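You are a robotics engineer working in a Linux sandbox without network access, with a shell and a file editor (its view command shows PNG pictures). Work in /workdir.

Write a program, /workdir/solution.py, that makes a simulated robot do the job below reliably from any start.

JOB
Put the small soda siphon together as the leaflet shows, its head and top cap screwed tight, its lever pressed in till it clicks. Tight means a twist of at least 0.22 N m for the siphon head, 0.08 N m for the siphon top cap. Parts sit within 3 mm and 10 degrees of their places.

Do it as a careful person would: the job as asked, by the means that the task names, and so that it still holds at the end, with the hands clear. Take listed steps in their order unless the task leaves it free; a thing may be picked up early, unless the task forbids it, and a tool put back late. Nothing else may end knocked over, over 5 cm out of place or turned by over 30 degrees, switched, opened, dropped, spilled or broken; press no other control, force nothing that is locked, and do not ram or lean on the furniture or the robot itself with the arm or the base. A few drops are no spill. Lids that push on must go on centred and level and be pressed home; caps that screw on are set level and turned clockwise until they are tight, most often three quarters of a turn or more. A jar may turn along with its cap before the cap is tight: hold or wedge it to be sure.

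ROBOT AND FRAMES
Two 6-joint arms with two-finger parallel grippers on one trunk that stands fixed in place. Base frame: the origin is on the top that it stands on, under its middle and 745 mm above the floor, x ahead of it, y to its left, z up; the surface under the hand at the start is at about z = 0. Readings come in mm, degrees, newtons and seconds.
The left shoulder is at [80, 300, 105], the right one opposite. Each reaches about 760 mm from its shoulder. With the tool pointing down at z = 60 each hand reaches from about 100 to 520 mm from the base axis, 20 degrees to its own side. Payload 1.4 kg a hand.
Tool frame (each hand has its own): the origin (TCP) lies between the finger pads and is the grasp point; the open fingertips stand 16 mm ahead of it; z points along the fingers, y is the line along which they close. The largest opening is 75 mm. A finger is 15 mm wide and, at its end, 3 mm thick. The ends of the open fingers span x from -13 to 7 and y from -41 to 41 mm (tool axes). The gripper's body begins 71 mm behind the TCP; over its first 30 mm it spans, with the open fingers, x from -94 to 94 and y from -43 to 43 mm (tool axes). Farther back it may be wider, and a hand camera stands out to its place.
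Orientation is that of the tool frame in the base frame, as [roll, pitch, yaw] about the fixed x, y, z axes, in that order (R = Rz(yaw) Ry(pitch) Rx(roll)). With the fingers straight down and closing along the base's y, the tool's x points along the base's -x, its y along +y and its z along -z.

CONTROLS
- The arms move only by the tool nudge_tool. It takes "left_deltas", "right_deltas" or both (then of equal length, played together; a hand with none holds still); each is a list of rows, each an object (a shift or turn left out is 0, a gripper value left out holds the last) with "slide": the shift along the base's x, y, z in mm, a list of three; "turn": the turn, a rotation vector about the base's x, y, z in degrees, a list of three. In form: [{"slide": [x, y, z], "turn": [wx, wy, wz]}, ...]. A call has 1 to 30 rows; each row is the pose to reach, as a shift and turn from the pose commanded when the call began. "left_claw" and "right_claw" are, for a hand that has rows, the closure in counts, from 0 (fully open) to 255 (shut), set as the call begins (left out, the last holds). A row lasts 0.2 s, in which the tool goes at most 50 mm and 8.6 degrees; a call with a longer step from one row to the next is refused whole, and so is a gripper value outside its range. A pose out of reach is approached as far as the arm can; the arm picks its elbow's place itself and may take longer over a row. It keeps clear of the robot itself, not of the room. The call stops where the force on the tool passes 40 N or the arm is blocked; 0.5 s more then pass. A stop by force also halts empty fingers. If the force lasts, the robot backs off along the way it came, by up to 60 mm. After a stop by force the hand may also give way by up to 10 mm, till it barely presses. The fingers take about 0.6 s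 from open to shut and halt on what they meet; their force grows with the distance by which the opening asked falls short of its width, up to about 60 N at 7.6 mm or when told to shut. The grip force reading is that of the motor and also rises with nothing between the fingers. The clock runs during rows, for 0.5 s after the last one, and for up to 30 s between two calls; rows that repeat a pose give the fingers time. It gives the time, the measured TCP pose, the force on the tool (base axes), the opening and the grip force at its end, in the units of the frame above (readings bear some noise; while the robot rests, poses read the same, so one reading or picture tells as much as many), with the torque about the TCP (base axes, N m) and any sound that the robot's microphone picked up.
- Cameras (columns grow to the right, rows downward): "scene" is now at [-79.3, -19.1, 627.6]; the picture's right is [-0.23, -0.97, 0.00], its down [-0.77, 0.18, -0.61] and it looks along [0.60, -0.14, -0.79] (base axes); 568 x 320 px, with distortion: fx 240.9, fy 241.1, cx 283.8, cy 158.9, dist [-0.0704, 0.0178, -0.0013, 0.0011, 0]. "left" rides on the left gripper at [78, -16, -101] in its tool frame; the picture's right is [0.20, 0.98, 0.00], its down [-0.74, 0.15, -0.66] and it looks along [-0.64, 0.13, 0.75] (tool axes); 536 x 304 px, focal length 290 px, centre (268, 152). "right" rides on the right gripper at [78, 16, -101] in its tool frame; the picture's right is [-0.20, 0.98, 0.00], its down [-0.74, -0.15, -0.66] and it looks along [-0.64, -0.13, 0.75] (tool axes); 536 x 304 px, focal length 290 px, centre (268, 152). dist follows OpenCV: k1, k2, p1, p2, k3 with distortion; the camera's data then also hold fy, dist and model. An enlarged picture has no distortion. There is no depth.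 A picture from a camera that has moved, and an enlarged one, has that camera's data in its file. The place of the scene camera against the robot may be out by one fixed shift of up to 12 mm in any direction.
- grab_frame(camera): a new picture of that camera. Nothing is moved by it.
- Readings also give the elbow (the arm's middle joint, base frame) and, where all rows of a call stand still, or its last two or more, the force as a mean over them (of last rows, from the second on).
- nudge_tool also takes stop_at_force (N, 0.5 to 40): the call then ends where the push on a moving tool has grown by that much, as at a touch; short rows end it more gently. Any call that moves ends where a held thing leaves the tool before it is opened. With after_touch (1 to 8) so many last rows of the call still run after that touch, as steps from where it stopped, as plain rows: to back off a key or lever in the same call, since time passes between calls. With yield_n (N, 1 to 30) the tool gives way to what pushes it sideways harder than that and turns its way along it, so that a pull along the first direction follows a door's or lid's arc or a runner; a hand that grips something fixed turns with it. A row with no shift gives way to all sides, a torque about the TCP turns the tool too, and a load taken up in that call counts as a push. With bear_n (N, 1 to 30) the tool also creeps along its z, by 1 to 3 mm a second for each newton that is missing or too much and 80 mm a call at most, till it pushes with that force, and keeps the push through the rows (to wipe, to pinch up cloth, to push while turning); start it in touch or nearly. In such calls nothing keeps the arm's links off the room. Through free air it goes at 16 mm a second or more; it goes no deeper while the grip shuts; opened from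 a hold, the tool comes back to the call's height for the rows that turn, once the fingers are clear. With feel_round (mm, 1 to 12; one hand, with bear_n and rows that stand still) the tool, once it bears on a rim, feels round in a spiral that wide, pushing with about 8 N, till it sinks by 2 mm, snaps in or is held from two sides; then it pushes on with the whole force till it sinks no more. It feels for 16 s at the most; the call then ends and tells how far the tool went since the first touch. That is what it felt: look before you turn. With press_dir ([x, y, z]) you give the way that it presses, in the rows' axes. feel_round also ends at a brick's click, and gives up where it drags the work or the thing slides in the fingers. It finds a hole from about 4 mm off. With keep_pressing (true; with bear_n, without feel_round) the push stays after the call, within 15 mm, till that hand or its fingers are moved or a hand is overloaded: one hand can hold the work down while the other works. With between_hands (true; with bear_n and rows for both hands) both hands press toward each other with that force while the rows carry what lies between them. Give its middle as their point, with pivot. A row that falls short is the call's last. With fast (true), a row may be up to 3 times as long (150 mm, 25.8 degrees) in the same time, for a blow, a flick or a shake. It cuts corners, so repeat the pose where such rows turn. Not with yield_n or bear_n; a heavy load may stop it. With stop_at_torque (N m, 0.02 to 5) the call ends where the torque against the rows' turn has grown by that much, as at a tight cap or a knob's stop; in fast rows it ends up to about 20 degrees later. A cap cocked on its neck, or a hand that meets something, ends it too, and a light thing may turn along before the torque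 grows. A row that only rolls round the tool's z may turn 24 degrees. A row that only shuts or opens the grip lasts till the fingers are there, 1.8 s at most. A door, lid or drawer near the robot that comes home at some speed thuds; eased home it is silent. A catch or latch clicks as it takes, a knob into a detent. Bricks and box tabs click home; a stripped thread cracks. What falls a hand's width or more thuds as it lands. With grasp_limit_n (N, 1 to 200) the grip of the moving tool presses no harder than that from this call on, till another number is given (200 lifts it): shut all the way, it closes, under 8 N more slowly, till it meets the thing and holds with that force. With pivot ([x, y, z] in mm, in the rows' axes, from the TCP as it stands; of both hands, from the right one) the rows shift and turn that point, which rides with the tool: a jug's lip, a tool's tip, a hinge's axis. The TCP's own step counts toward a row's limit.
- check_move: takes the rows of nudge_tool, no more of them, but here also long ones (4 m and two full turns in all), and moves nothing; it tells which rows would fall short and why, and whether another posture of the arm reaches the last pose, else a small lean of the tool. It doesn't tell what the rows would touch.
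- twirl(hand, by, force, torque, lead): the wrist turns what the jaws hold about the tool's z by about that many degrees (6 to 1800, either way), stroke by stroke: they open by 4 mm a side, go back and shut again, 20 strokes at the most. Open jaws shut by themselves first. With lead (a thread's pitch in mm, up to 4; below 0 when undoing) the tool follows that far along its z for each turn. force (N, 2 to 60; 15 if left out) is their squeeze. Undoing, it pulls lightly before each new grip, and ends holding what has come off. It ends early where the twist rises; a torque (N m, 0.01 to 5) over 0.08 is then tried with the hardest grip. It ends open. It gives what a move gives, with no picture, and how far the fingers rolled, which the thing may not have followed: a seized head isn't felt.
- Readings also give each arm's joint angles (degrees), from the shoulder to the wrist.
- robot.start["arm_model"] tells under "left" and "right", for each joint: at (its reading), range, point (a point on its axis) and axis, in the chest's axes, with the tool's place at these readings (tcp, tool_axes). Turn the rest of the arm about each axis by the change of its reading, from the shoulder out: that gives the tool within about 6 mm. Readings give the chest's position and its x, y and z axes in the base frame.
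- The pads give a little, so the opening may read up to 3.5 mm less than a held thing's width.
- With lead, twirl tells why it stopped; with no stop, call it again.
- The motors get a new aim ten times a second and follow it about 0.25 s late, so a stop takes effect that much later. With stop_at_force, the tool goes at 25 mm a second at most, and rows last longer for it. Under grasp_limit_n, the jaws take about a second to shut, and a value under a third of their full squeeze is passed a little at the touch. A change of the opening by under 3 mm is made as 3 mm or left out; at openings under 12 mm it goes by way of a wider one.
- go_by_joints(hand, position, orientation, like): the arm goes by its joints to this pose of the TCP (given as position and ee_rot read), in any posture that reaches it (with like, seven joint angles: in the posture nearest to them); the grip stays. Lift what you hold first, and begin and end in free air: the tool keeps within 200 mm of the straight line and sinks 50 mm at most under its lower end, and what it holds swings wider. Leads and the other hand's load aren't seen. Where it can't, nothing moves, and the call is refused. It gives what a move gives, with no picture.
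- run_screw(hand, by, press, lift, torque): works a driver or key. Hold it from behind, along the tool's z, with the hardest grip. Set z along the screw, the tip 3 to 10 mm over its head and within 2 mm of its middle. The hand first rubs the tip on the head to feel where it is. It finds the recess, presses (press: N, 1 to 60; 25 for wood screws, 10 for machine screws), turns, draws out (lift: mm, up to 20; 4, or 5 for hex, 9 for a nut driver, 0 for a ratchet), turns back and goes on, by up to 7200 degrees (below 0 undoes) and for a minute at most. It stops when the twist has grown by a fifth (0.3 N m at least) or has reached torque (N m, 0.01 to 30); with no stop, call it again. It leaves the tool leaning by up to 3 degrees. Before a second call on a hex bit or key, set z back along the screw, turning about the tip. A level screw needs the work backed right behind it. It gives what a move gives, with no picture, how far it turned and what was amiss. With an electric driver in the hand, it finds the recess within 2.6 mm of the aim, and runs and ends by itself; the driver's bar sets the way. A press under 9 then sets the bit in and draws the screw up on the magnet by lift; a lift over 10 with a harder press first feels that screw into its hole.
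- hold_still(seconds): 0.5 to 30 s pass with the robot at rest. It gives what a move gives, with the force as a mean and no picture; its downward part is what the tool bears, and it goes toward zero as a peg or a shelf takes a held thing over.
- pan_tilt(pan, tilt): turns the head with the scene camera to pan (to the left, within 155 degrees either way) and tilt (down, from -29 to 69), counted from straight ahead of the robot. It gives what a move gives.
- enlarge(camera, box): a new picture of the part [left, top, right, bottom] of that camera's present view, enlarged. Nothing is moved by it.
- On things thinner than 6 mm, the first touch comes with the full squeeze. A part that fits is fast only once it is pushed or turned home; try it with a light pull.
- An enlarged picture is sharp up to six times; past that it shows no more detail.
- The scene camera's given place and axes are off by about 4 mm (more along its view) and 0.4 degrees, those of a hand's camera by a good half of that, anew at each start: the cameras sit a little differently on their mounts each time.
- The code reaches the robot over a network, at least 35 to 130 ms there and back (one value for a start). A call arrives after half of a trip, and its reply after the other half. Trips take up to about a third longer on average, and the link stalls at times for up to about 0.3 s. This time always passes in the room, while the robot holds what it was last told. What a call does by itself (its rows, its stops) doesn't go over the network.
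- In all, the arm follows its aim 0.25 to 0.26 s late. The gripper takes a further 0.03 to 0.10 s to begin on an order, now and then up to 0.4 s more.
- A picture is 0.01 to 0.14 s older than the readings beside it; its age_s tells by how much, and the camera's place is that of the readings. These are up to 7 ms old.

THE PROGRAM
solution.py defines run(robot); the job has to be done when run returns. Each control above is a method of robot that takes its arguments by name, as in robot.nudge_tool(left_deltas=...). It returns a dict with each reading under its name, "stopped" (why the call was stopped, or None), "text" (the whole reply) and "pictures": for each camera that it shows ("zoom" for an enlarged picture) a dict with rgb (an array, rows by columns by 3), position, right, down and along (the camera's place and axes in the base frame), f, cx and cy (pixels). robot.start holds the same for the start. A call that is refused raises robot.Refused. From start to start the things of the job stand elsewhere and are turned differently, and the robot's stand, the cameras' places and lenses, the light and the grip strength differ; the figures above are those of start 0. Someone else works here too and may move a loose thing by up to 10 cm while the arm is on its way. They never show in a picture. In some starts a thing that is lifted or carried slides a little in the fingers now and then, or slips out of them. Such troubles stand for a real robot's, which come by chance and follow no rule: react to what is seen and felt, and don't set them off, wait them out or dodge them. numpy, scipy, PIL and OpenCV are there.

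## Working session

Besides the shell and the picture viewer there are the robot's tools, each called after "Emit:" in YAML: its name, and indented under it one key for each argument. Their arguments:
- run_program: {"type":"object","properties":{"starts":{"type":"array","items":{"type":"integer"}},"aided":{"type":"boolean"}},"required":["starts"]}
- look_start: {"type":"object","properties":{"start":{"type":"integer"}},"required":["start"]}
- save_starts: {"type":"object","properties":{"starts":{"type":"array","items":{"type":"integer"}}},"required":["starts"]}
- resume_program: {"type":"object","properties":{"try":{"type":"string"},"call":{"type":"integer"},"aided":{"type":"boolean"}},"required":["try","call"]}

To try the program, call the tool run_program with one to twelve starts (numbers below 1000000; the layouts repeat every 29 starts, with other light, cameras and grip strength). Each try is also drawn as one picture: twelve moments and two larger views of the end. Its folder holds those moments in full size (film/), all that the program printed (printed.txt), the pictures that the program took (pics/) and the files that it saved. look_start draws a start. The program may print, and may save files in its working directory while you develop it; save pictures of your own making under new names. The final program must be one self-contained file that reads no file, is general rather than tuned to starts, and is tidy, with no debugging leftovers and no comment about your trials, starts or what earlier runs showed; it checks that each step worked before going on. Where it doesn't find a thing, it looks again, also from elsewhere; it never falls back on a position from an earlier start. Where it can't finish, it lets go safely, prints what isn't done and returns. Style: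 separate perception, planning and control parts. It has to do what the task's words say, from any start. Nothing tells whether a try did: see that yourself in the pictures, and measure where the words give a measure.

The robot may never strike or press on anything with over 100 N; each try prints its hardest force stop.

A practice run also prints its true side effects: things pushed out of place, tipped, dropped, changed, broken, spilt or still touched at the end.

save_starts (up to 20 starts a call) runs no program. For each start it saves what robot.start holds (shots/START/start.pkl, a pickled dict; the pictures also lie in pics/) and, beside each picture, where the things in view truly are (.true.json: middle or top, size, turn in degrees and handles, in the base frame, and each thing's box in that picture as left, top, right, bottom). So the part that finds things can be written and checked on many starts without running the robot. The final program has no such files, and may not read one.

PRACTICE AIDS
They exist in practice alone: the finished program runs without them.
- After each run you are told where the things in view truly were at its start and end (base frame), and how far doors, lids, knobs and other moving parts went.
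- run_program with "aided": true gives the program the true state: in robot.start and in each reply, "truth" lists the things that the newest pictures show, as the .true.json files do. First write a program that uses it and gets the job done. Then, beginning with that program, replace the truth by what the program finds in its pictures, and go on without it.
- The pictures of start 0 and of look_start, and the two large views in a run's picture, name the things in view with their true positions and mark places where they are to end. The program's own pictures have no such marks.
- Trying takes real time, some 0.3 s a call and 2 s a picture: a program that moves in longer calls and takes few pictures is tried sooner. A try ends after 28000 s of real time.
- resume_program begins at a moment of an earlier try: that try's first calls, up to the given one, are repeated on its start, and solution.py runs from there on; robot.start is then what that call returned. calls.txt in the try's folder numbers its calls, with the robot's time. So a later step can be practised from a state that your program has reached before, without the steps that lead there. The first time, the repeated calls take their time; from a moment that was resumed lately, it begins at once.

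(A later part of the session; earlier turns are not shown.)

```bash
cd /workdir && cat src/n_siphon.py
```

```text
# =====================================================================================
# Control: putting a part into the siphon, and screwing it down
# =====================================================================================

class Mating:
    """A held part on its way into the siphon. Heights are those of its foot; the bias is how far it hangs from where it is reckoned."""

    def __init__(self, mover, hand, spin):
        self.mover, self.eyes, self.bottle = mover, mover.eyes, mover.world.bottle
        self.hand, self.watcher, self.thing, self.part = hand, mover.partner(hand), hand.load, hand.load.part
        self.spin = spin
        self.top = self.part.gates[0] + 14
        self.cameras = (hand.side, self.watcher.side, 'scene')[self.part.name == 'tube':]
        self.bias, self.offset, self.height, self.lag = np.zeros(3), np.zeros(3), self.top, np.zeros(6)

    def pose_at(self, height):
        return pose(self.bottle.T[:3, 3] + height * EZ, rot_z(self.spin))

    def tool(self, height):
        return shifted(self.pose_at(height), self.offset - self.bias) @ inv(self.thing.in_hand)

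    @property
    def held(self):
        return shifted(self.hand.pose @ self.thing.in_hand, self.bias)

    @property
    def foot(self):
        return self.held[:3, 3] - self.bottle.T[:3, 3]

    @property
    def mouth(self):
        return self.pose_at(self.part.gates[0])[:3, 3]

    def present(self):
        """Bring the part over the siphon, and the other hand's camera to where it sees both from the side."""
        mover, eyes, hand = self.mover, self.eyes, self.hand
        mover.go(hand, hand.joints_for(self.tool(self.top)))
        mover.check_load(hand)
        cameras = [name for name in self.cameras if name != self.watcher.side and eyes.commands(name, self.mouth)]
        seen = hand.side in cameras and eyes.sight(hand, self.bottle)
        if not (self.post_watcher(*cameras[:1]) and eyes.sight(self.watcher, self.bottle) or seen):
            self.bottle.suspect = True
            raise Trouble('the bottle is not where it was')

    def post_watcher(self, camera=None):
        """Take the other hand to a lookout across the view of a camera. Tells whether there is one."""
        hand, watcher = self.hand, self.watcher
        busy = hand.arm_balls(np.array([hand.joints_for(self.tool(z)) for z in np.linspace(self.top, self.part.release, 4)]))
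        blind = camera and heading(self.mouth - self.eyes.camera(camera).eye)
        for lookout in self.mover.planner.lookouts(watcher, self.mouth + 3 * EZ, (30, 45, 60), (185, 215), 10, busy, blind)[:3]:
            watcher.open()
            if self.mover.drive(watcher, lookout.plan):
                return True
        return False

    def views(self, gate, reach):
        """Views of the part over a gate. If the cameras as they stand are not enough, the watcher goes round."""
        for name in self.cameras:
            yield self.eyes.over_siphon(name, self.thing, self.held, gate, reach)
        if self.post_watcher(self.watcher.side):
            yield self.eyes.over_siphon(self.watcher.side, self.thing, self.held, gate, reach)

    def measure(self, gate, reach):
        """See from two sides how the part truly hangs over a gate. Tells whether that worked."""
        T = self.eyes.compare(self.thing, self.views(gate, reach), self.held, gate, reach)
        if T is None:
            return False
        held = self.hand.pose @ self.thing.in_hand
        turn = align(held[:3, 2], T[:3, 2]) if self.thing.body.round else T[:3, :3] @ held[:3, :3].T
        held = turned(held, turn, apply(held, self.part.grip))
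        self.thing.in_hand, self.bias = inv(self.hand.pose) @ held, T[:3, 3] - held[:3, 3]
        print('  foot', self.foot, 'bias', self.bias)
        return True

    def sink(self, height, speed=6.0):
        """Straight down or up, allowing for the lag of the joints."""
        hand = self.hand
        path = [hand.joints_for(self.tool(z)) for z in np.linspace(self.height, height, 2 + int(abs(height - self.height) / 4))]
        self.height = height
        hand.require(hand.follow([hand.aim] + [q + hand.lead(q) + self.lag for q in path[1:]], speed))

    def hover(self, height, across):
        """Come down to a height in free air, again and again till the joints' lag in sinking is learnt."""
        for attempt in range(8):
            self.sink(height + 8)
            self.sink(height)
            miss = self.foot - self.offset - height * EZ
            settled = norm(miss[:2]) < across * max(1.0, attempt / 4) and abs(miss[2]) < 1.8
            self.lag += (0.25 if settled else 0.6) * np.clip(self.hand.joints_for(self.tool(height)) - self.hand.joints, -1.0, 1.0)
            if settled:
                break
        print('  hover', attempt, self.foot)

    def descend(self, height):
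        """Sink till the foot is at a height, pushing no more than gently. Tells whether it got there."""
        self.sink(height, 6.0 if self.height - height < 40 else 10.0)
        if self.foot[2] > height + 1.0:
            self.sink(height - min(self.foot[2] - height, 3.0))
        state(self.hand, f'descend {height} foot {self.foot}')
        return self.foot[2] < height + 2.0

    def insert(self):
        """Take the part down through its gates, to where it is let go."""
        gates = self.part.gates
        try:
            self.hover(gates[0] + 7, 3.0)
            if not (self.measure(gates[0], 4.0) or self.measure(gates[0], 10.0)):
                raise Trouble(f'the {self.part.name} cannot be seen over the siphon')
            for gate, below in zip(gates, [gate + 4 for gate in gates[1:]] + [self.part.release]):
                self.pass_gate(gate, below)
            if self.part.name == 'lever':
                self.press_home()
        except Trouble:
            self.bottle.oriented = False
            self.hand.exert(self.part.weight, apply(self.thing.in_hand, self.thing.body.centre))
            self.height = self.foot[2]
            self.sink(self.top)
            raise

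    def pass_gate(self, gate, below):
        """Line the part up over a gate and peck till it is through. Later rounds try a little to each side."""
        for attempt in range(6):
            self.offset = np.zeros(3)
            for _ in range(3):
                self.hover(gate + 3, 1.2)
                before = self.bias
                if not self.measure(gate, 3.0) or norm((self.bias - before)[:2]) < 1.2:
                    break
            self.offset = 0.8 * (attempt > 1) * direction(90 * attempt)
            for _ in range(3):
                self.hover(gate + 3, 0.6)
                if self.descend(max(gate - 5, below)) and (below >= gate - 5 or self.descend(below)):
                    return
                self.bottle.landmark = None
        raise Trouble(f'the {self.part.name} does not go in')

    def press_home(self):
        """Push ever harder till there is a click."""
        link = self.mover.link
        link.heard = []
        for force in range(6, 32, 3):
            self.hand.exert(-force, self.part.depth)
            self.sink(self.part.seat)
            state(self.hand, f'press {force} foot {self.foot}')
            if link.heard:
                break
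        self.hand.exert()
        self.sink(self.part.seat)
        if not link.heard:
            raise Trouble(f'the {self.part.name} does not click')

    def let_go(self):
        """Open the hand and draw it back."""
        hand = self.hand
        T = pose(self.mover.planner.site + EZ * (self.part.release if self.part.pitch else self.part.seat), rot_z(heading(self.held[:3, 0])))
        hand.relax()
        hand.open(self.part.opening)
        self.thing.shape, self.bottle.landmark = self.thing.body.shape, None
        self.mover.world.fit(self.thing, T)
        hand.line(backed(hand.pose, 35))


class Turning:
    """A hand that turns a part on the siphon clockwise, in strokes from a first heading to a last one."""

    def __init__(self, mover, hand, part, first, last):
        self.mover, self.world, self.hand, self.part = mover, mover.world, hand, part
        self.first, self.last, self.yaw = first, last, last

    @property
    def height(self):
        return self.world.fitted[self.part.name][2, 3]

    def tool(self, yaw):
        return self.mover.planner.turning_pose(self.part, self.height, yaw)

    def __enter__(self):
        hand, partner = self.hand, self.mover.partner(self.hand)
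        hand.open(self.part.opening)
        if partner.idle:
            self.mover.rest(partner, hand.arm_balls(np.array([hand.joints_for(self.tool(yaw)) for yaw in np.linspace(self.first, self.last, 5)])))
        self.mover.go(hand, hand.joints_for(backed(self.tool(self.last), 35)))
        self.mover.confirm(hand, self.world.bottle)
        hand.line(self.tool(self.last))
        return self

    def __exit__(self, *_):
        self.hand.relax()
        self.hand.open(self.part.opening)
        self.hand.line(backed(self.hand.pose, 35))

    def wind_back(self):
        hand = self.hand
        hand.require(hand.sweep([self.tool(yaw) for yaw in np.linspace(self.yaw, self.first, 2 + int((self.first - self.yaw) / 3))]))
        self.yaw = self.first

    def stroke(self, span=None, holder=None):
        """Grip, turn and let go. The fingers slide on a part that is tight. Gives the twist that was felt at the end."""
        hand, part = self.hand, self.part
        span = self.first - self.last if span is None else span
        hand.reach(self.tool(self.first), part.depth, across=1.0, rise=1.5)
        if abs(hand.close(part.squeeze) - part.width + 1) > 4:
            raise Trouble(f'the grip on the {part.name} failed')
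        start = hand.pose
        centre, drop = apply(start, part.depth), min(part.pitch / 360, max(0.0, self.height - part.seat) / span) if holder else 0.0
        hand.exert(-1.5, part.depth)
        turns = np.linspace(0, span, 2 + int(span / 2))[1:]
        hand.sweep([shifted(turned(start, rot_z(-turn), centre), -EZ * drop * turn) for turn in turns], turn=5.0)
        turn = -rotvec(hand.pose[:3, :3] @ start[:3, :3].T)[2]
        twist = (hand.torque[2] - hand.effort(twisting=True)[3] - holder.torque[2]) / 3 if holder else 0.0
        print(f'stroke {part.name} h {self.height:.1f} span {span:.0f} short {span - turn:.1f} twist {twist:.2f} own {hand.torque[2]:.2f} E {hand.effort(twisting=True)[3]:.2f}', *([f'holder {holder.torque[2]:.2f}'] if holder else []), f'w {hand.opening}')
        hand.relax()
        hand.open(part.opening)
        self.yaw = self.first - turn
        self.world.fitted[part.name] = shifted(self.world.fitted[part.name], -EZ * drop * turn)
        if part.name == 'head':
            self.world.bottle.T, self.world.bottle.oriented = self.world.bottle.T @ pose(rotation=rot_z(-turn)), False
        self.world.bottle.landmark = None
        return twist
```

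```bash
cd /workdir && cat src/m_moves.py
```

```text
# =====================================================================================
# Control: moving through the room, picking up and putting down
# =====================================================================================

class Mover:
    """The two arms at work among the things. Each of its moves leaves the hands in free air, also where it fails."""

    def __init__(self, robot):
        self.link = Link(robot)
        self.world = World()
        self.calibration = Calibration()
        self.hands = {side: Hand(self.link, self.calibration.models[side]) for side in SIDES}
        self.eyes = Eyes(self.link, self.hands, self.calibration, self.world)
        self.planner = Planner(self.world, self.hands)
        self.tried = []

    def partner(self, hand):
        return self.hands[other(hand.side)]

    @staticmethod
    def rise(hand, height=285.0):
        """Straight up from whatever is between the fingers, leaning no more than the wrist needs."""
        start, lean, poses = hand.pose, 0.0, []
        axis = direction(heading(start[:3, 3] - ARM_BASE[hand.side]) - 90)
        for z in np.arange(start[2, 3] + 5, height, 5.0):
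            while True:
                T = pose((*start[:2, 3], z), rot(axis * lean) @ start[:3, :3])
                if joint_margin(hand.model.joints_for(T)) > 3 or lean > 60:
                    break
                lean += 0.5
            poses.append(T)
        if poses:
            hand.require(hand.sweep(poses, speed=25.0))

    def drive(self, hand, goal):
        """Take an arm to a posture on a free path, if there is one. Tells whether there was."""
        space = self.planner.space(hand, busy=self.partner(hand).arm_balls())
        for margin in (22.0, 9.0) if space.gaps(goal)[0, -2] > -3 else ():
            path = plan_path(space, hand.joints, goal, margin)
            if path is not None:
                hand.travel(path)
                return True
        return False

    def go(self, hand, goal):
        """Take an arm to a posture. An idle partner makes way."""
        partner, there = self.partner(hand), hand.arm_balls(goal)
        crowded = (Balls(partner.arm_balls()).distance(there[:, :3]) - there[:, 3]).min() < 55
        if crowded and partner.idle or not self.drive(hand, goal):
            if partner.idle:
                self.rest(partner, there)
            if not self.drive(hand, goal):
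                raise Trouble(f'there is no free path for the {hand.side} arm')

    def rest(self, hand, shun=None):
        goal = self.planner.rests(hand, shun)
        if np.abs(goal - hand.joints).max() > 4 and not self.drive(hand, goal):
            raise Trouble(f'the {hand.side} arm cannot get out of the way')

    def confirm(self, hand, thing, reach=None):
        if not self.eyes.sight(hand, thing, reach):
            thing.suspect = True
            raise Trouble(f'the {thing.name} is not where it was')

    def round_siphon(self, height):
        """The cameras that may show the siphon at a height: first all as they stand, then each hand's from lookouts."""
        yield SIDES + ('scene',)
        point, blind = self.planner.site + EZ * height, None
        for hand in list(self.hands.values()) * 2:
            busy = self.partner(hand).arm_balls()
            for lookout in self.planner.lookouts(hand, point, (25, 35, 45), (190, 220), 12, busy, blind)[:1] if hand.idle else ():
                hand.open()
                self.go(hand, lookout.plan)
                blind = heading(point - self.eyes.camera(hand.side).eye)
                yield (hand.side,)

    def find_seated(self, thing, guess):
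        """The pose of a part that should sit on the siphon, seen from as many lookouts as it takes; or None."""
        poses = (self.eyes.seated(thing, cameras[:2], guess) for cameras in self.round_siphon(thing.part.gates[0]))
        return next((T for T in poses if T is not None), None)

    def find_slot(self):
        """The heading of the slot for the lever. If that is in doubt, it is seen from as many lookouts as it takes."""
        if not self.world.bottle.oriented:
            for hand in self.hands.values():
                if hand.load is not None:
                    self.rest(hand)
            if not any(map(self.eyes.find_spout, self.round_siphon(205))):
                self.world.bottle.suspect = True
                raise Trouble('the spout cannot be seen')
        return slot_heading(self.world)

    def look_down_on(self, hand, thing):
        """Sight a thing from above, where its known height tells how far away it is. Gives None if there is no lookout."""
        for lookout in self.planner.lookouts(hand, apply(thing.T, thing.shape.middle), (0, 12, 24, 33), (210, 260), 25)[:1]:
            hand.open()
            self.go(hand, lookout.plan)
            if thing.name == 'tube' and self.world.things['stand'].T is not None:
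                self.eyes.glance(hand, self.world.things['stand'])
            return self.eyes.sight(hand, thing)
        return None

    def approach(self, thing, choose):
        """Bring a hand before the best of some grasps, and choose anew by what it sees from there. Gives the hand and the grasp."""
        def standoff(option):
            return backed(thing.T @ option.plan.tool, option.plan.part.standoff)

        def wariness(option):
            return 7 * sum(hand is option.hand and np.all(np.less(gap(T, standoff(option)), (40, 25))) for hand, T in failures)

        if any(self.look_down_on(option.hand, thing) is False for option in choose()[:1]):
            thing.suspect = True
            raise Trouble(f'the {thing.name} is not where it was')
        failures, hand = list(self.tried), None
        for _ in range(4):
            options = best_first(option._replace(merit=option.merit - wariness(option)) for option in choose())
            if not options:
                break
            for option in options:
                if option.hand is hand and option.merit > options[0].merit - 6 and np.all(np.less(gap(hand.pose, standoff(option)), (28, 20))):
                    return hand, option.plan
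            merit, hand, grasp = options[0]
            print('approach', thing.name, hand.side, len(options), f'merit {merit:.0f} lean {grasp.lean}', hand.model.joints_for(thing.T @ grasp.tool))
            self.tried.append((hand, standoff(options[0])))
            hand.open(grasp.part.opening)
            self.go(hand, hand.joints_for(standoff(options[0])))
            self.confirm(hand, thing)
            reach = Balls(moved_balls(thing.T @ grasp.tool, hand.balls()))
            for neighbour in self.world.loose():
                balls = self.world.balls_of(neighbour)
                if 2 < neighbour.doubt and (reach.distance(balls[:, :3]) - balls[:, 3]).min() < neighbour.doubt + 2:
                    self.eyes.glance(hand, neighbour)
        raise Trouble(f'there is no way to grip the {thing.name}')

    def pick(self, thing, choose):
        """Pick a thing up from the table by one of the grasps that choose offers. Gives the hand and the grasp."""
        hand, grasp = self.approach(thing, choose)
        part = grasp.part
        hand.open(part.opening)
        try:
            hand.line(backed(thing.T @ grasp.tool, part.standoff - 26))
            self.confirm(hand, thing, 5)
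            hand.reach(thing.T @ grasp.tool, part.depth, across=0.7, rise=0.7, speed=8)
            state(hand, 'at grasp')
            self.grip(hand, thing, part)
        except Trouble:
            thing.suspect, thing.landmark = True, None
            hand.open(part.opening)
            hand.line(backed(hand.pose, part.standoff))
            raise
        hand.line(shifted(hand.pose, EZ * part.lift), speed=8)
        state(hand, 'lifted')
        self.check_load(hand)
        self.tried = []
        return hand, grasp

    @staticmethod
    def grip(hand, thing, part):
        in_hand = inv(hand.pose) @ thing.T
        if part.name == 'seal':
            hand.pinch(part.width - 3.5)
            in_hand = in_hand @ pose(rotation=rot_z(heading(in_hand[1, :3]) - 90))
            thing.shape = Squashed(thing.body.shape, (hand.opening + 1.8) / part.width)
        elif not part.width - 5 < hand.close(part.squeeze) < part.width + 3:
            state(hand, 'bad grip')
            raise Trouble(f'the grip on the {thing.name} failed')
        thing.in_hand = shifted(in_hand, -EY * apply(in_hand, part.grip)[1])
        thing.T = thing.landmark = thing.scene_ray = None
        hand.load, hand.width = thing, hand.opening
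        hand.exert(part.weight, apply(thing.in_hand, thing.body.centre))

    def check_load(self, hand):
        """See how a hand holds its load now. If that is gone, the hand opens."""
        thing = hand.load
        held = hand.opening > hand.width - min(4.0, hand.width / 2)
        seen = held and (self.eyes.inspect(hand) or self.eyes.inspect(hand, 14.0))
        if not held or not seen and thing.name == 'seal':
            hand.open(thing.part.opening)
            thing.lose()
            raise Trouble(f'the {thing.name} has left the hand')
        return seen

    def put_down(self, hand, part, T):
        """Stand the load at a pose on the table, from a little above it."""
        thing = hand.load
        self.check_load(hand)
        hand.reach(shifted(T, 5 * EZ) @ inv(thing.in_hand), across=2.0, speed=8)
        hand.line(shifted(T, -2.5 * EZ) @ inv(thing.in_hand), speed=5, keep_lag=True)
        state(hand, 'put down')
        hand.relax()
        thing.place(settled(thing.body, hand.pose @ thing.in_hand), 4.0)
        thing.shape = thing.body.shape
        hand.open(part.opening)
        hand.line(backed(hand.pose, part.standoff))
        self.confirm(hand, thing)

    def carry_bottle(self, site):
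        hand, grasp = self.pick(self.world.bottle, lambda: self.planner.carries(site))
        if self.partner(hand).idle:
            self.rest(self.partner(hand), hand.arm_balls(np.array([hand.joints_for(T @ grasp.tool) for T in grasp.sequel])))
        route = [T @ inv(hand.load.in_hand) for T in grasp.sequel]
        hand.line(route[0])
        hand.require(hand.sweep([blend(a, b, t) for a, b in zip(route, route[1:]) for t in (0.25, 0.5, 0.75, 1)], speed=20, turn=5))
        self.put_down(hand, grasp.part, pose(site, rot_z(heading(grasp.sequel[-1][:3, 0]))))

    def reset(self, thing):
        """Lay a thing down elsewhere, turned so that it can be picked for fitting."""
        hand, grasp = self.pick(thing, lambda: self.planner.resettings(thing))
        self.go(hand, hand.joints_for(shifted(grasp.sequel @ grasp.tool, EZ * grasp.part.lift)))
        self.put_down(hand, grasp.part, grasp.sequel)

    def lay_down(self, hand):
        """Get rid of a hand's load, gently."""
        part = hand.load.part
        for _, _, T in self.planner.riddances(hand)[:3]:
            if self.drive(hand, hand.joints_for(shifted(T, EZ * part.lift) @ inv(hand.load.in_hand))):
                return self.put_down(hand, part, T)
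        raise Trouble(f'there is no place to lay the {part.name} down')

    @contextlib.contextmanager
    def holding(self, hand, hold):
        """Hold the bottle by its body meanwhile."""
        bottle, hold = self.world.bottle, shifted(hold, -self.planner.site)
        hand.open()
        self.go(hand, hand.joints_for(backed(shifted(hold, self.planner.site), 60)))
        self.confirm(hand, bottle)
        try:
            hand.line(backed(shifted(hold, self.planner.site), 45))
            hand.reach(shifted(hold, self.planner.site), speed=8)
            if abs(hand.close(40) - bottle.part.width + 1) > 5:
                raise Trouble('the grip on the bottle failed')
            hand.relax()
            state(hand, 'holding')
            bottle.landmark = None
            yield
        finally:
            bottle.landmark = None
            hand.relax()
            hand.open()
            hand.line(backed(hand.pose, 60))
```

```bash
cd /workdir && cat src/h_plan.py
```

```text
# =====================================================================================
# Planning: grasps, postures and places
# =====================================================================================

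TABLE = Planes([0, 0, 1, 0])
FOLDED = np.array([0, -14, 40, 80, 0, 0], float)
Option = collections.namedtuple('Option', 'merit hand plan')
Grasp = collections.namedtuple('Grasp', 'part tool lean dislike sequel', defaults=[None])


def best_first(options):
    return sorted(options, key=lambda option: -option.merit)


def grasp_pose(part, spin, lean):
    """The tool's pose in a part's frame."""
    rotation = hand_rotation(spin, lean)
    return pose(part.grip - rotation @ part.depth, rotation)


def grasps(thing, fitting):
    """Grasps, with the tool's pose in the thing's frame, that suit the way it lies: for fitting it, or just for shifting it."""
    part, up = thing.part, thing.T[2, :3]
    if thing.standing or up[2] < -0.98:
        spins = [(0, 0), (180, 0)] if part.name == 'lever' else [(spin - heading(thing.T[:3, 0]), 0) for spin in range(0, 360, 15)]
    else:
        spins = [(heading(up) + side + roll, abs(roll) / 3) for side in (0, 180) for roll in (0, 10, -10, 20, -20)]
    if thing.standing and fitting:
        leans = [(part, sign * lean, 1.5 * k + (6 if sign < 0 else 0)) for k, lean in enumerate(part.leans) for sign in (1, -1)]
    elif fitting:
        leans = [(part, sign * lean, abs(lean - 65) / 10 + (3 if sign < 0 else 0))
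                 for lean in range(min(part.leans), 110, 8) for sign in (1, -1)]
    else:
        leans = [(way, lean, 0) for way in [part] + SPARE_GRIPS.get(part.name, [])
                 for lean in range(-176, 180, 8) if abs(lean) <= way.steepest]
    found = [Grasp(way, grasp_pose(way, spin, lean), lean, dislike + more) for spin, more in spins for way, lean, dislike in leans]
    return [grasp for grasp in found if up @ grasp.tool[:3, 2] < -0.2]


def backed(T, distance):
    """A tool pose drawn back from what it grips, along its fingers and, near the table, a little upward."""
    return shifted(T, distance * unit((0.4 if T[2, 3] < 125 else 0.0) * EZ - T[:3, 2]))


def slot_heading(world):
    return heading(world.bottle.T[:3, 0]) + 180


def in_reach(space, choices, least=4.0):
    """Those of some (tag, poses) that the arm can reach, as (tag, first posture, joint margin, gap to each obstacle)."""
    kept = []
    for tag, poses in choices:
        joints = list(itertools.takewhile(lambda q: joint_margin(q) >= least, map(space.model.joints_for, poses)))
        if len(joints) == len(poses):
            kept.append((tag, joints))
    if not kept:
        return []
    gaps = np.split(space.gaps(np.vstack([joints for _, joints in kept])), np.cumsum([len(joints) for _, joints in kept]))
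    return [(tag, joints[0], min(map(joint_margin, joints)), each.min(0)) for (tag, joints), each in zip(kept, gaps)]


def longest_run(values, free):
    labels, count = ndimage.label(free)
    return values[labels == 1 + np.argmax(np.bincount(labels)[1:])] if count else values[:0]


class Planner:
    """Chooses postures that the arms can reach and that keep clear of everything known."""

    def __init__(self, world, hands):
        self.world, self.hands = world, hands

    @property
    def site(self):
        return self.world.bottle.T[:3, 3] * (1, 1, 0)

    def space(self, hand, opening=None, ignore=(), busy=None):
        """What a hand, as it is or empty at an opening, must keep clear of: first the table, last any busy balls."""
        world = self.world
        obstacles = [(TABLE, 0), (world.ground, 8), (BASE_COLUMN[other(hand.side)], 5)]
        obstacles += [(solid, 10) for solid in TRUNK + BASE_BLOCKS] + [(Planes(wall), 12) for wall in world.ground.walls]
        obstacles += [(Balls(world.balls_of(thing)), thing.doubt / 3) for thing in world.loose() if thing.name not in ignore]
        if busy is not None:
            obstacles.append((Balls(busy), 8))
        return Space(hand.model, hand.balls() if opening is None else hand_balls(hand.side, opening), obstacles)

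    def at_siphon(self, hand, part, opening):
        """The space of a hand that works on top of the siphon."""
        space = self.space(hand, opening, ('bottle', part.name))
        space.obstacles.append((Column(self.site, 35, 135), 0))
        return space

    def matings(self, hand, part, in_hand, spins=None):
        """Ways to bring a held part down on the siphon. The plan is the heading of the part's x."""
        tools = [(spin, pose(self.site + part.release * EZ, rot_z(spin)) @ inv(in_hand))
                 for spin in (np.arange(0, 360, 10) + heading(in_hand[2, :3]) if spins is None else spins)]
        choices = [((spin, tool), [tool, shifted(tool, EZ * (part.gates[0] - part.release + 14)), backed(tool, 35)]) for spin, tool in tools]
        found = []
        for (spin, tool), _, margin, gaps in in_reach(self.at_siphon(hand, part, part.opening), choices):
            aside = abs(wrap(heading(tool[:3, 2] - tool[:3, 0]) - heading(tool[:3, 3] - ARM_BASE[hand.side])))
            if gaps.min() > 4:
                found.append(Option(min(margin, 15) + min(gaps.min(), 20) / 2 - aside / 30, hand, spin))
        return best_first(found)

    def grips(self, thing, fitting=True):
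        """Ways to pick a thing up from where it lies. The plan is a grasp."""
        found, candidates = [], grasps(thing, fitting)
        for hand, part in itertools.product(self.hands.values(), {grasp.part: None for grasp in candidates}):
            tools = [(grasp, thing.T @ grasp.tool) for grasp in candidates if grasp.part is part]
            choices = [(grasp, [T, backed(T, 25), backed(T, part.standoff), shifted(T, EZ * part.lift)]) for grasp, T in tools]
            for grasp, joints, margin, gaps in in_reach(self.space(hand, part.opening, (thing.name,)), choices):
                room = gaps[1:].min()
                if gaps[0] > -1 and room > 1:
                    merit = min(margin, 15) + min(room, 12) + min(room, 30) / 5 + min(gaps[0], 1) - grasp.dislike - abs(joints[5]) / 40
                    found.append(Option(merit, hand, grasp))
        return best_first(found)

    def picks(self, thing, spins=None):
        """The grips with which a thing can also be fitted, at any of some headings."""
        found, onward = [], {}
        for merit, hand, grasp in self.grips(thing):
            key = hand.side, grasp.lean, spins and round(grasp.tool[0, 2], 2)
            if key not in onward:
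                onward[key] = self.matings(hand, thing.part, inv(grasp.tool), spins)
            if onward[key]:
                found.append(Option(merit + onward[key][0].merit / 2, hand, grasp))
        return best_first(found)

    def room_at(self, thing, points):
        """The distance from some points to the table's edge or to anything but one thing."""
        others = Balls(np.vstack([ROBOT_BALLS] + [self.world.balls_of(one) for one in self.world.loose() if one is not thing]))
        return np.minimum(others.distance(points), self.world.ground.lookup(self.world.ground.inset, points) - 10)

    def free_places(self, thing):
        """Points of the table between the arms, each with the room that a thing has there."""
        points = np.array([(x, y, 0) for x in range(200, 461, 20) for y in range(-200, 201, 20)], float)
        return points, self.room_at(thing, points + 15 * EZ)

    def put_downs(self, hand, grasp, poses):
        """Those of some poses on the table at which a hand can let go of what it has grasped."""
        part = grasp.part
        choices = [(T, [T @ grasp.tool, backed(T @ grasp.tool, part.standoff), shifted(T @ grasp.tool, EZ * part.lift)]) for T in poses]
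        return best_first(Option(min(margin, 15) + min(gaps[1:].min(), 20) / 2, hand, T) for T, _, margin, gaps
                          in in_reach(self.space(hand, part.opening, (part.name,)), choices) if gaps[0] > -1.5 and gaps[1:].min() > 5)

    def riddances(self, hand):
        """Poses on the table at which a hand can lay down its load as it holds it, if possible upright."""
        thing, ground = hand.load, self.world.ground
        body, grasp = thing.body, Grasp(thing.part, inv(thing.in_hand), 0, 0)
        points, room = self.free_places(thing)
        order = np.argsort(np.linalg.norm(points - (290, 0, 0), axis=1) / 5 - np.minimum(room, 130))
        for rest in body.rests[thing.name == 'tube':]:
            rolls = range(0, 360, 30) if body.round and abs(rest[2, 2]) < 0.99 else (0,)
            poses = [pose(rotation=rot_z(yaw)) @ rest @ pose(rotation=rot_z(roll)) for yaw in range(0, 360, 20) for roll in rolls]
            for place in points[order[:60:6]]:
                placed = [shifted(T, (place - apply(T, body.centre)) * (1, 1, 0)) for T in poses]
                placed = [T for T in placed if self.room_at(thing, apply(T, body.balls[:, :3])).min() > 25]
                found = self.put_downs(hand, grasp, placed)
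                if found:
                    return found
        return []

    def resettings(self, thing):
        """Grips with which a thing can be set down elsewhere, to be picked better. The grasp's sequel is its new pose."""
        points, room = self.free_places(thing)
        order = np.argsort(np.linalg.norm(points - (300, 0, 0), axis=1) / 5 - np.minimum(room, 130))
        places = [points[order[0]]] + [points[k] for k in order[:100] if norm(points[k] - points[order[0]]) > 120][:1]
        grips = self.grips(thing, fitting=False)
        grips = [grip for hand in self.hands.values() for grip in [one for one in grips if one.hand is hand][:4]]
        found = []
        for place, turn in itertools.product(places, range(0, 360, 30)):
            T = shifted(turned(thing.T, rot_z(turn), thing.centre), (place - thing.centre) * (1, 1, 0))
            ways = [(grip, way) for grip in grips for way in self.put_downs(grip.hand, grip.plan, [T])]
            world = self.world.supposing(thing.name, T)
            for after in Planner(world, self.hands).picks(world.things[thing.name])[:1] if ways else []:
                found += [Option(grip.merit + way.merit / 2 + after.merit, grip.hand, grip.plan._replace(sequel=T)) for grip, way in ways]
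        return best_first(found)

    def carries(self, site):
        """Grips with which the bottle can be carried low to a site. The grasp's sequel is the list of its poses on the way."""
        bottle, found = self.world.bottle, []
        beside, length = unit(cross(EZ, site - self.site)), norm(site - self.site)
        for merit, hand, grasp in self.grips(bottle)[:24]:
            space = self.space(hand, 66, ('bottle',))
            space.hand = np.vstack([space.hand, moved_balls(inv(grasp.tool), self.world.own_balls(bottle))])
            needed = np.minimum(space.gaps(hand.model.joints_for(bottle.T @ grasp.tool))[0] - 2, 8)
            ends = self.put_downs(hand, grasp, [pose(site, rot_z(turn) @ bottle.T[:3, :3]) for turn in sorted(range(-90, 91, 15), key=abs)])
            for height, bow, end in itertools.product((bottle.part.lift, 65), (0, 50, -50, 100, -100), ends[:3]):
                route = [shifted(blend(bottle.T, end.plan, t), 4 * t * (1 - t) * bow * beside + height * EZ)
                         for t in np.linspace(0, 1, 3 + int((length + abs(bow)) / 25))]
                if any(np.all(gaps > needed) for *_, gaps in in_reach(space, [(None, [T @ grasp.tool for T in route])])):
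                    found.append(Option(merit + end.merit / 2 - height / 8 - abs(bow) / 50, hand, grasp._replace(sequel=route)))
                    break
            if len(found) >= 6:
                break
        return best_first(found)

    def prospects(self, site):
        """How well the rest of the job would go with the bottle at a site."""
        world = self.world.supposing('bottle', pose(site, self.world.bottle.T[:3, :3]))
        planner, merits = Planner(world, self.hands), []
        for name in ORDER:
            thing = world.things[name]
            if name not in world.fitted and thing.T is not None:
                options = planner.picks(thing)
                merit = options[0].merit if options else -20
                merits.append(18 if merit < 18 and planner.grips(thing, fitting=False) else merit)
                thing.T = None
            if name == 'head':
                merits += [option.merit for option in planner.screwings(thing.part)[:1]] or [-40]
        return float(np.minimum(merits, 30).sum() - 30 * len(merits) - max(0.0, norm(site - (310, 0, 0)) - 100) / 8)

    def best_site(self):
        """The place for the bottle at which the job should go best. It may be the present one."""
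        best = self.prospects(self.site) + 4, self.site
        for site in self.sites()[:10]:
            if best[0] > -3:
                break
            merit = self.prospects(site)
            if merit > best[0] and self.carries(site):
                best = merit, site
        return best[1]

    def sites(self):
        """Places for the bottle between the two arms, the likeliest first."""
        points, room = self.free_places(self.world.bottle)
        merits = np.minimum(room, 120) - np.hypot(points[:, 0] - 310, 1.3 * points[:, 1]) / 2 - np.linalg.norm(points - self.site, axis=1) / 20
        found = []
        for k in np.argsort(-merits):
            if room[k] > 50 and all(norm(points[k] - site) > 35 for site in found):
                found.append(points[k])
        return found

    def turning_pose(self, part, height, yaw):
        return pose(self.site + height * EZ) @ grasp_pose(part, yaw, 45)

    def sweeps(self, hand, part):
        """The headings, in clockwise order, at which a hand can grip a part on the siphon to turn it, and its postures there."""
        yaws = heading(self.site - ARM_BASE[hand.side]) + np.arange(110, -111, -5)
        choices = [(k, [self.turning_pose(part, part.seat, yaw), backed(self.turning_pose(part, part.release, yaw), 35)]) for k, yaw in enumerate(yaws)]
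        free, postures = np.zeros(len(yaws), bool), np.zeros((len(yaws), 6))
        for k, joints, _, gaps in in_reach(self.at_siphon(hand, part, part.opening), choices, 6.0):
            free[k], postures[k] = gaps.min() > 8, joints
        run = longest_run(np.arange(len(yaws)), free)
        return yaws[run], postures[run]

    def screwings(self, part):
        """Ways for one hand to turn a part while the other holds the bottle. The plan is the holder's pose and the headings."""
        found = []
        for hand in self.hands.values():
            holder = self.hands[other(hand.side)]
            yaws, postures = self.sweeps(hand, part)
            if len(yaws) < 8:
                continue
            centres, radii = arm_balls(hand.model, postures, hand_balls(hand.side, part.opening))
            holds = [pose(self.site + 114 * EZ - R @ (0, 0, 9), R) for R in (hand_rotation(yaw, 85) for yaw in range(-180, 180, 10))]
            for hold, joints, margin, gaps in in_reach(self.space(holder, 75, ('bottle', part.name)), [(T, [T, backed(T, 28), backed(T, 60)]) for T in holds]):
                if gaps[0] > 0 and gaps[1:].min() > 3:
                    arm = arm_balls(holder.model, joints, hand_balls(holder.side, 75))
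                    run = longest_run(yaws, (Balls(np.c_[arm[0][0], arm[1]]).distance(centres) - radii).min(1) > 10)
                    if len(run) >= 8:
                        spare = max(0, len(run) - 23) // 2
                        merit = min(len(run), 25) * 0.6 + min(margin, 15) * 0.6 + min(gaps[1:].min(), 16) / 2
                        found.append(Option(merit, hand, (hold, run[spare], run[-1 - spare])))
        return best_first(found)

    def rests(self, hand, shun=None):
        """A posture out of the way, also of some balls to be shunned."""
        outward = 1 if hand.side == 'left' else -1
        postures = np.array([(outward * swing, *rest) for swing in (0, 25, 50, 80, -20)
                             for rest in (FOLDED[1:], (-25, 90, 55, 0, 0), (-30, 75, 50, 0, 0))], float)
        clearance = self.space(hand, busy=shun).gaps(postures)[:, :-1].min(1)
        return postures[np.argmax(np.minimum(clearance, 45) - 0.7 * np.arange(len(postures)))]

    def lookouts(self, hand, point, leans, distances, least, busy=None, blind=None):
        """Postures from which a hand's camera sees a point past a busy arm and, if one is given, across a blind direction."""
        choices = []
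        for yaw, lean, distance in itertools.product(range(-180, 180, 15), leans, distances):
            rotation, sight = hand_rotation(yaw, lean), hand_rotation(yaw, lean + 24)[:, 2]
            choices.append(((yaw, lean, distance, sight), [pose(point - distance * sight - rotation @ (78, 0, -101), rotation)]))
        screens = [self.world.balls_of(thing) for thing in self.world.loose() if norm((thing.centre - point)[:2]) > 30]
        screen = Balls(np.vstack([ROBOT_BALLS] + screens + ([] if busy is None else [busy])))
        found = []
        for (yaw, lean, distance, sight), joints, margin, gaps in in_reach(self.space(hand, 75, busy=busy), choices):
            if gaps[:-1].min() > least and gaps[-1] > 5:
                clear = screen.distance(point - np.linspace(25, distance, 14)[:, None] * sight).min()
                across = 0 if blind is None else 30 * abs(math.sin(math.radians(yaw - blind)))
                merit = across + min(gaps[:-1].min() - least, 20) / 3 + min(margin, 10) / 2 + min(clear, 12)
                found.append(Option(merit - distance / 15 - abs(lean - np.mean(leans)) / 10 - abs(joints[5]) / 40, hand, joints))
        return best_first(found)
```

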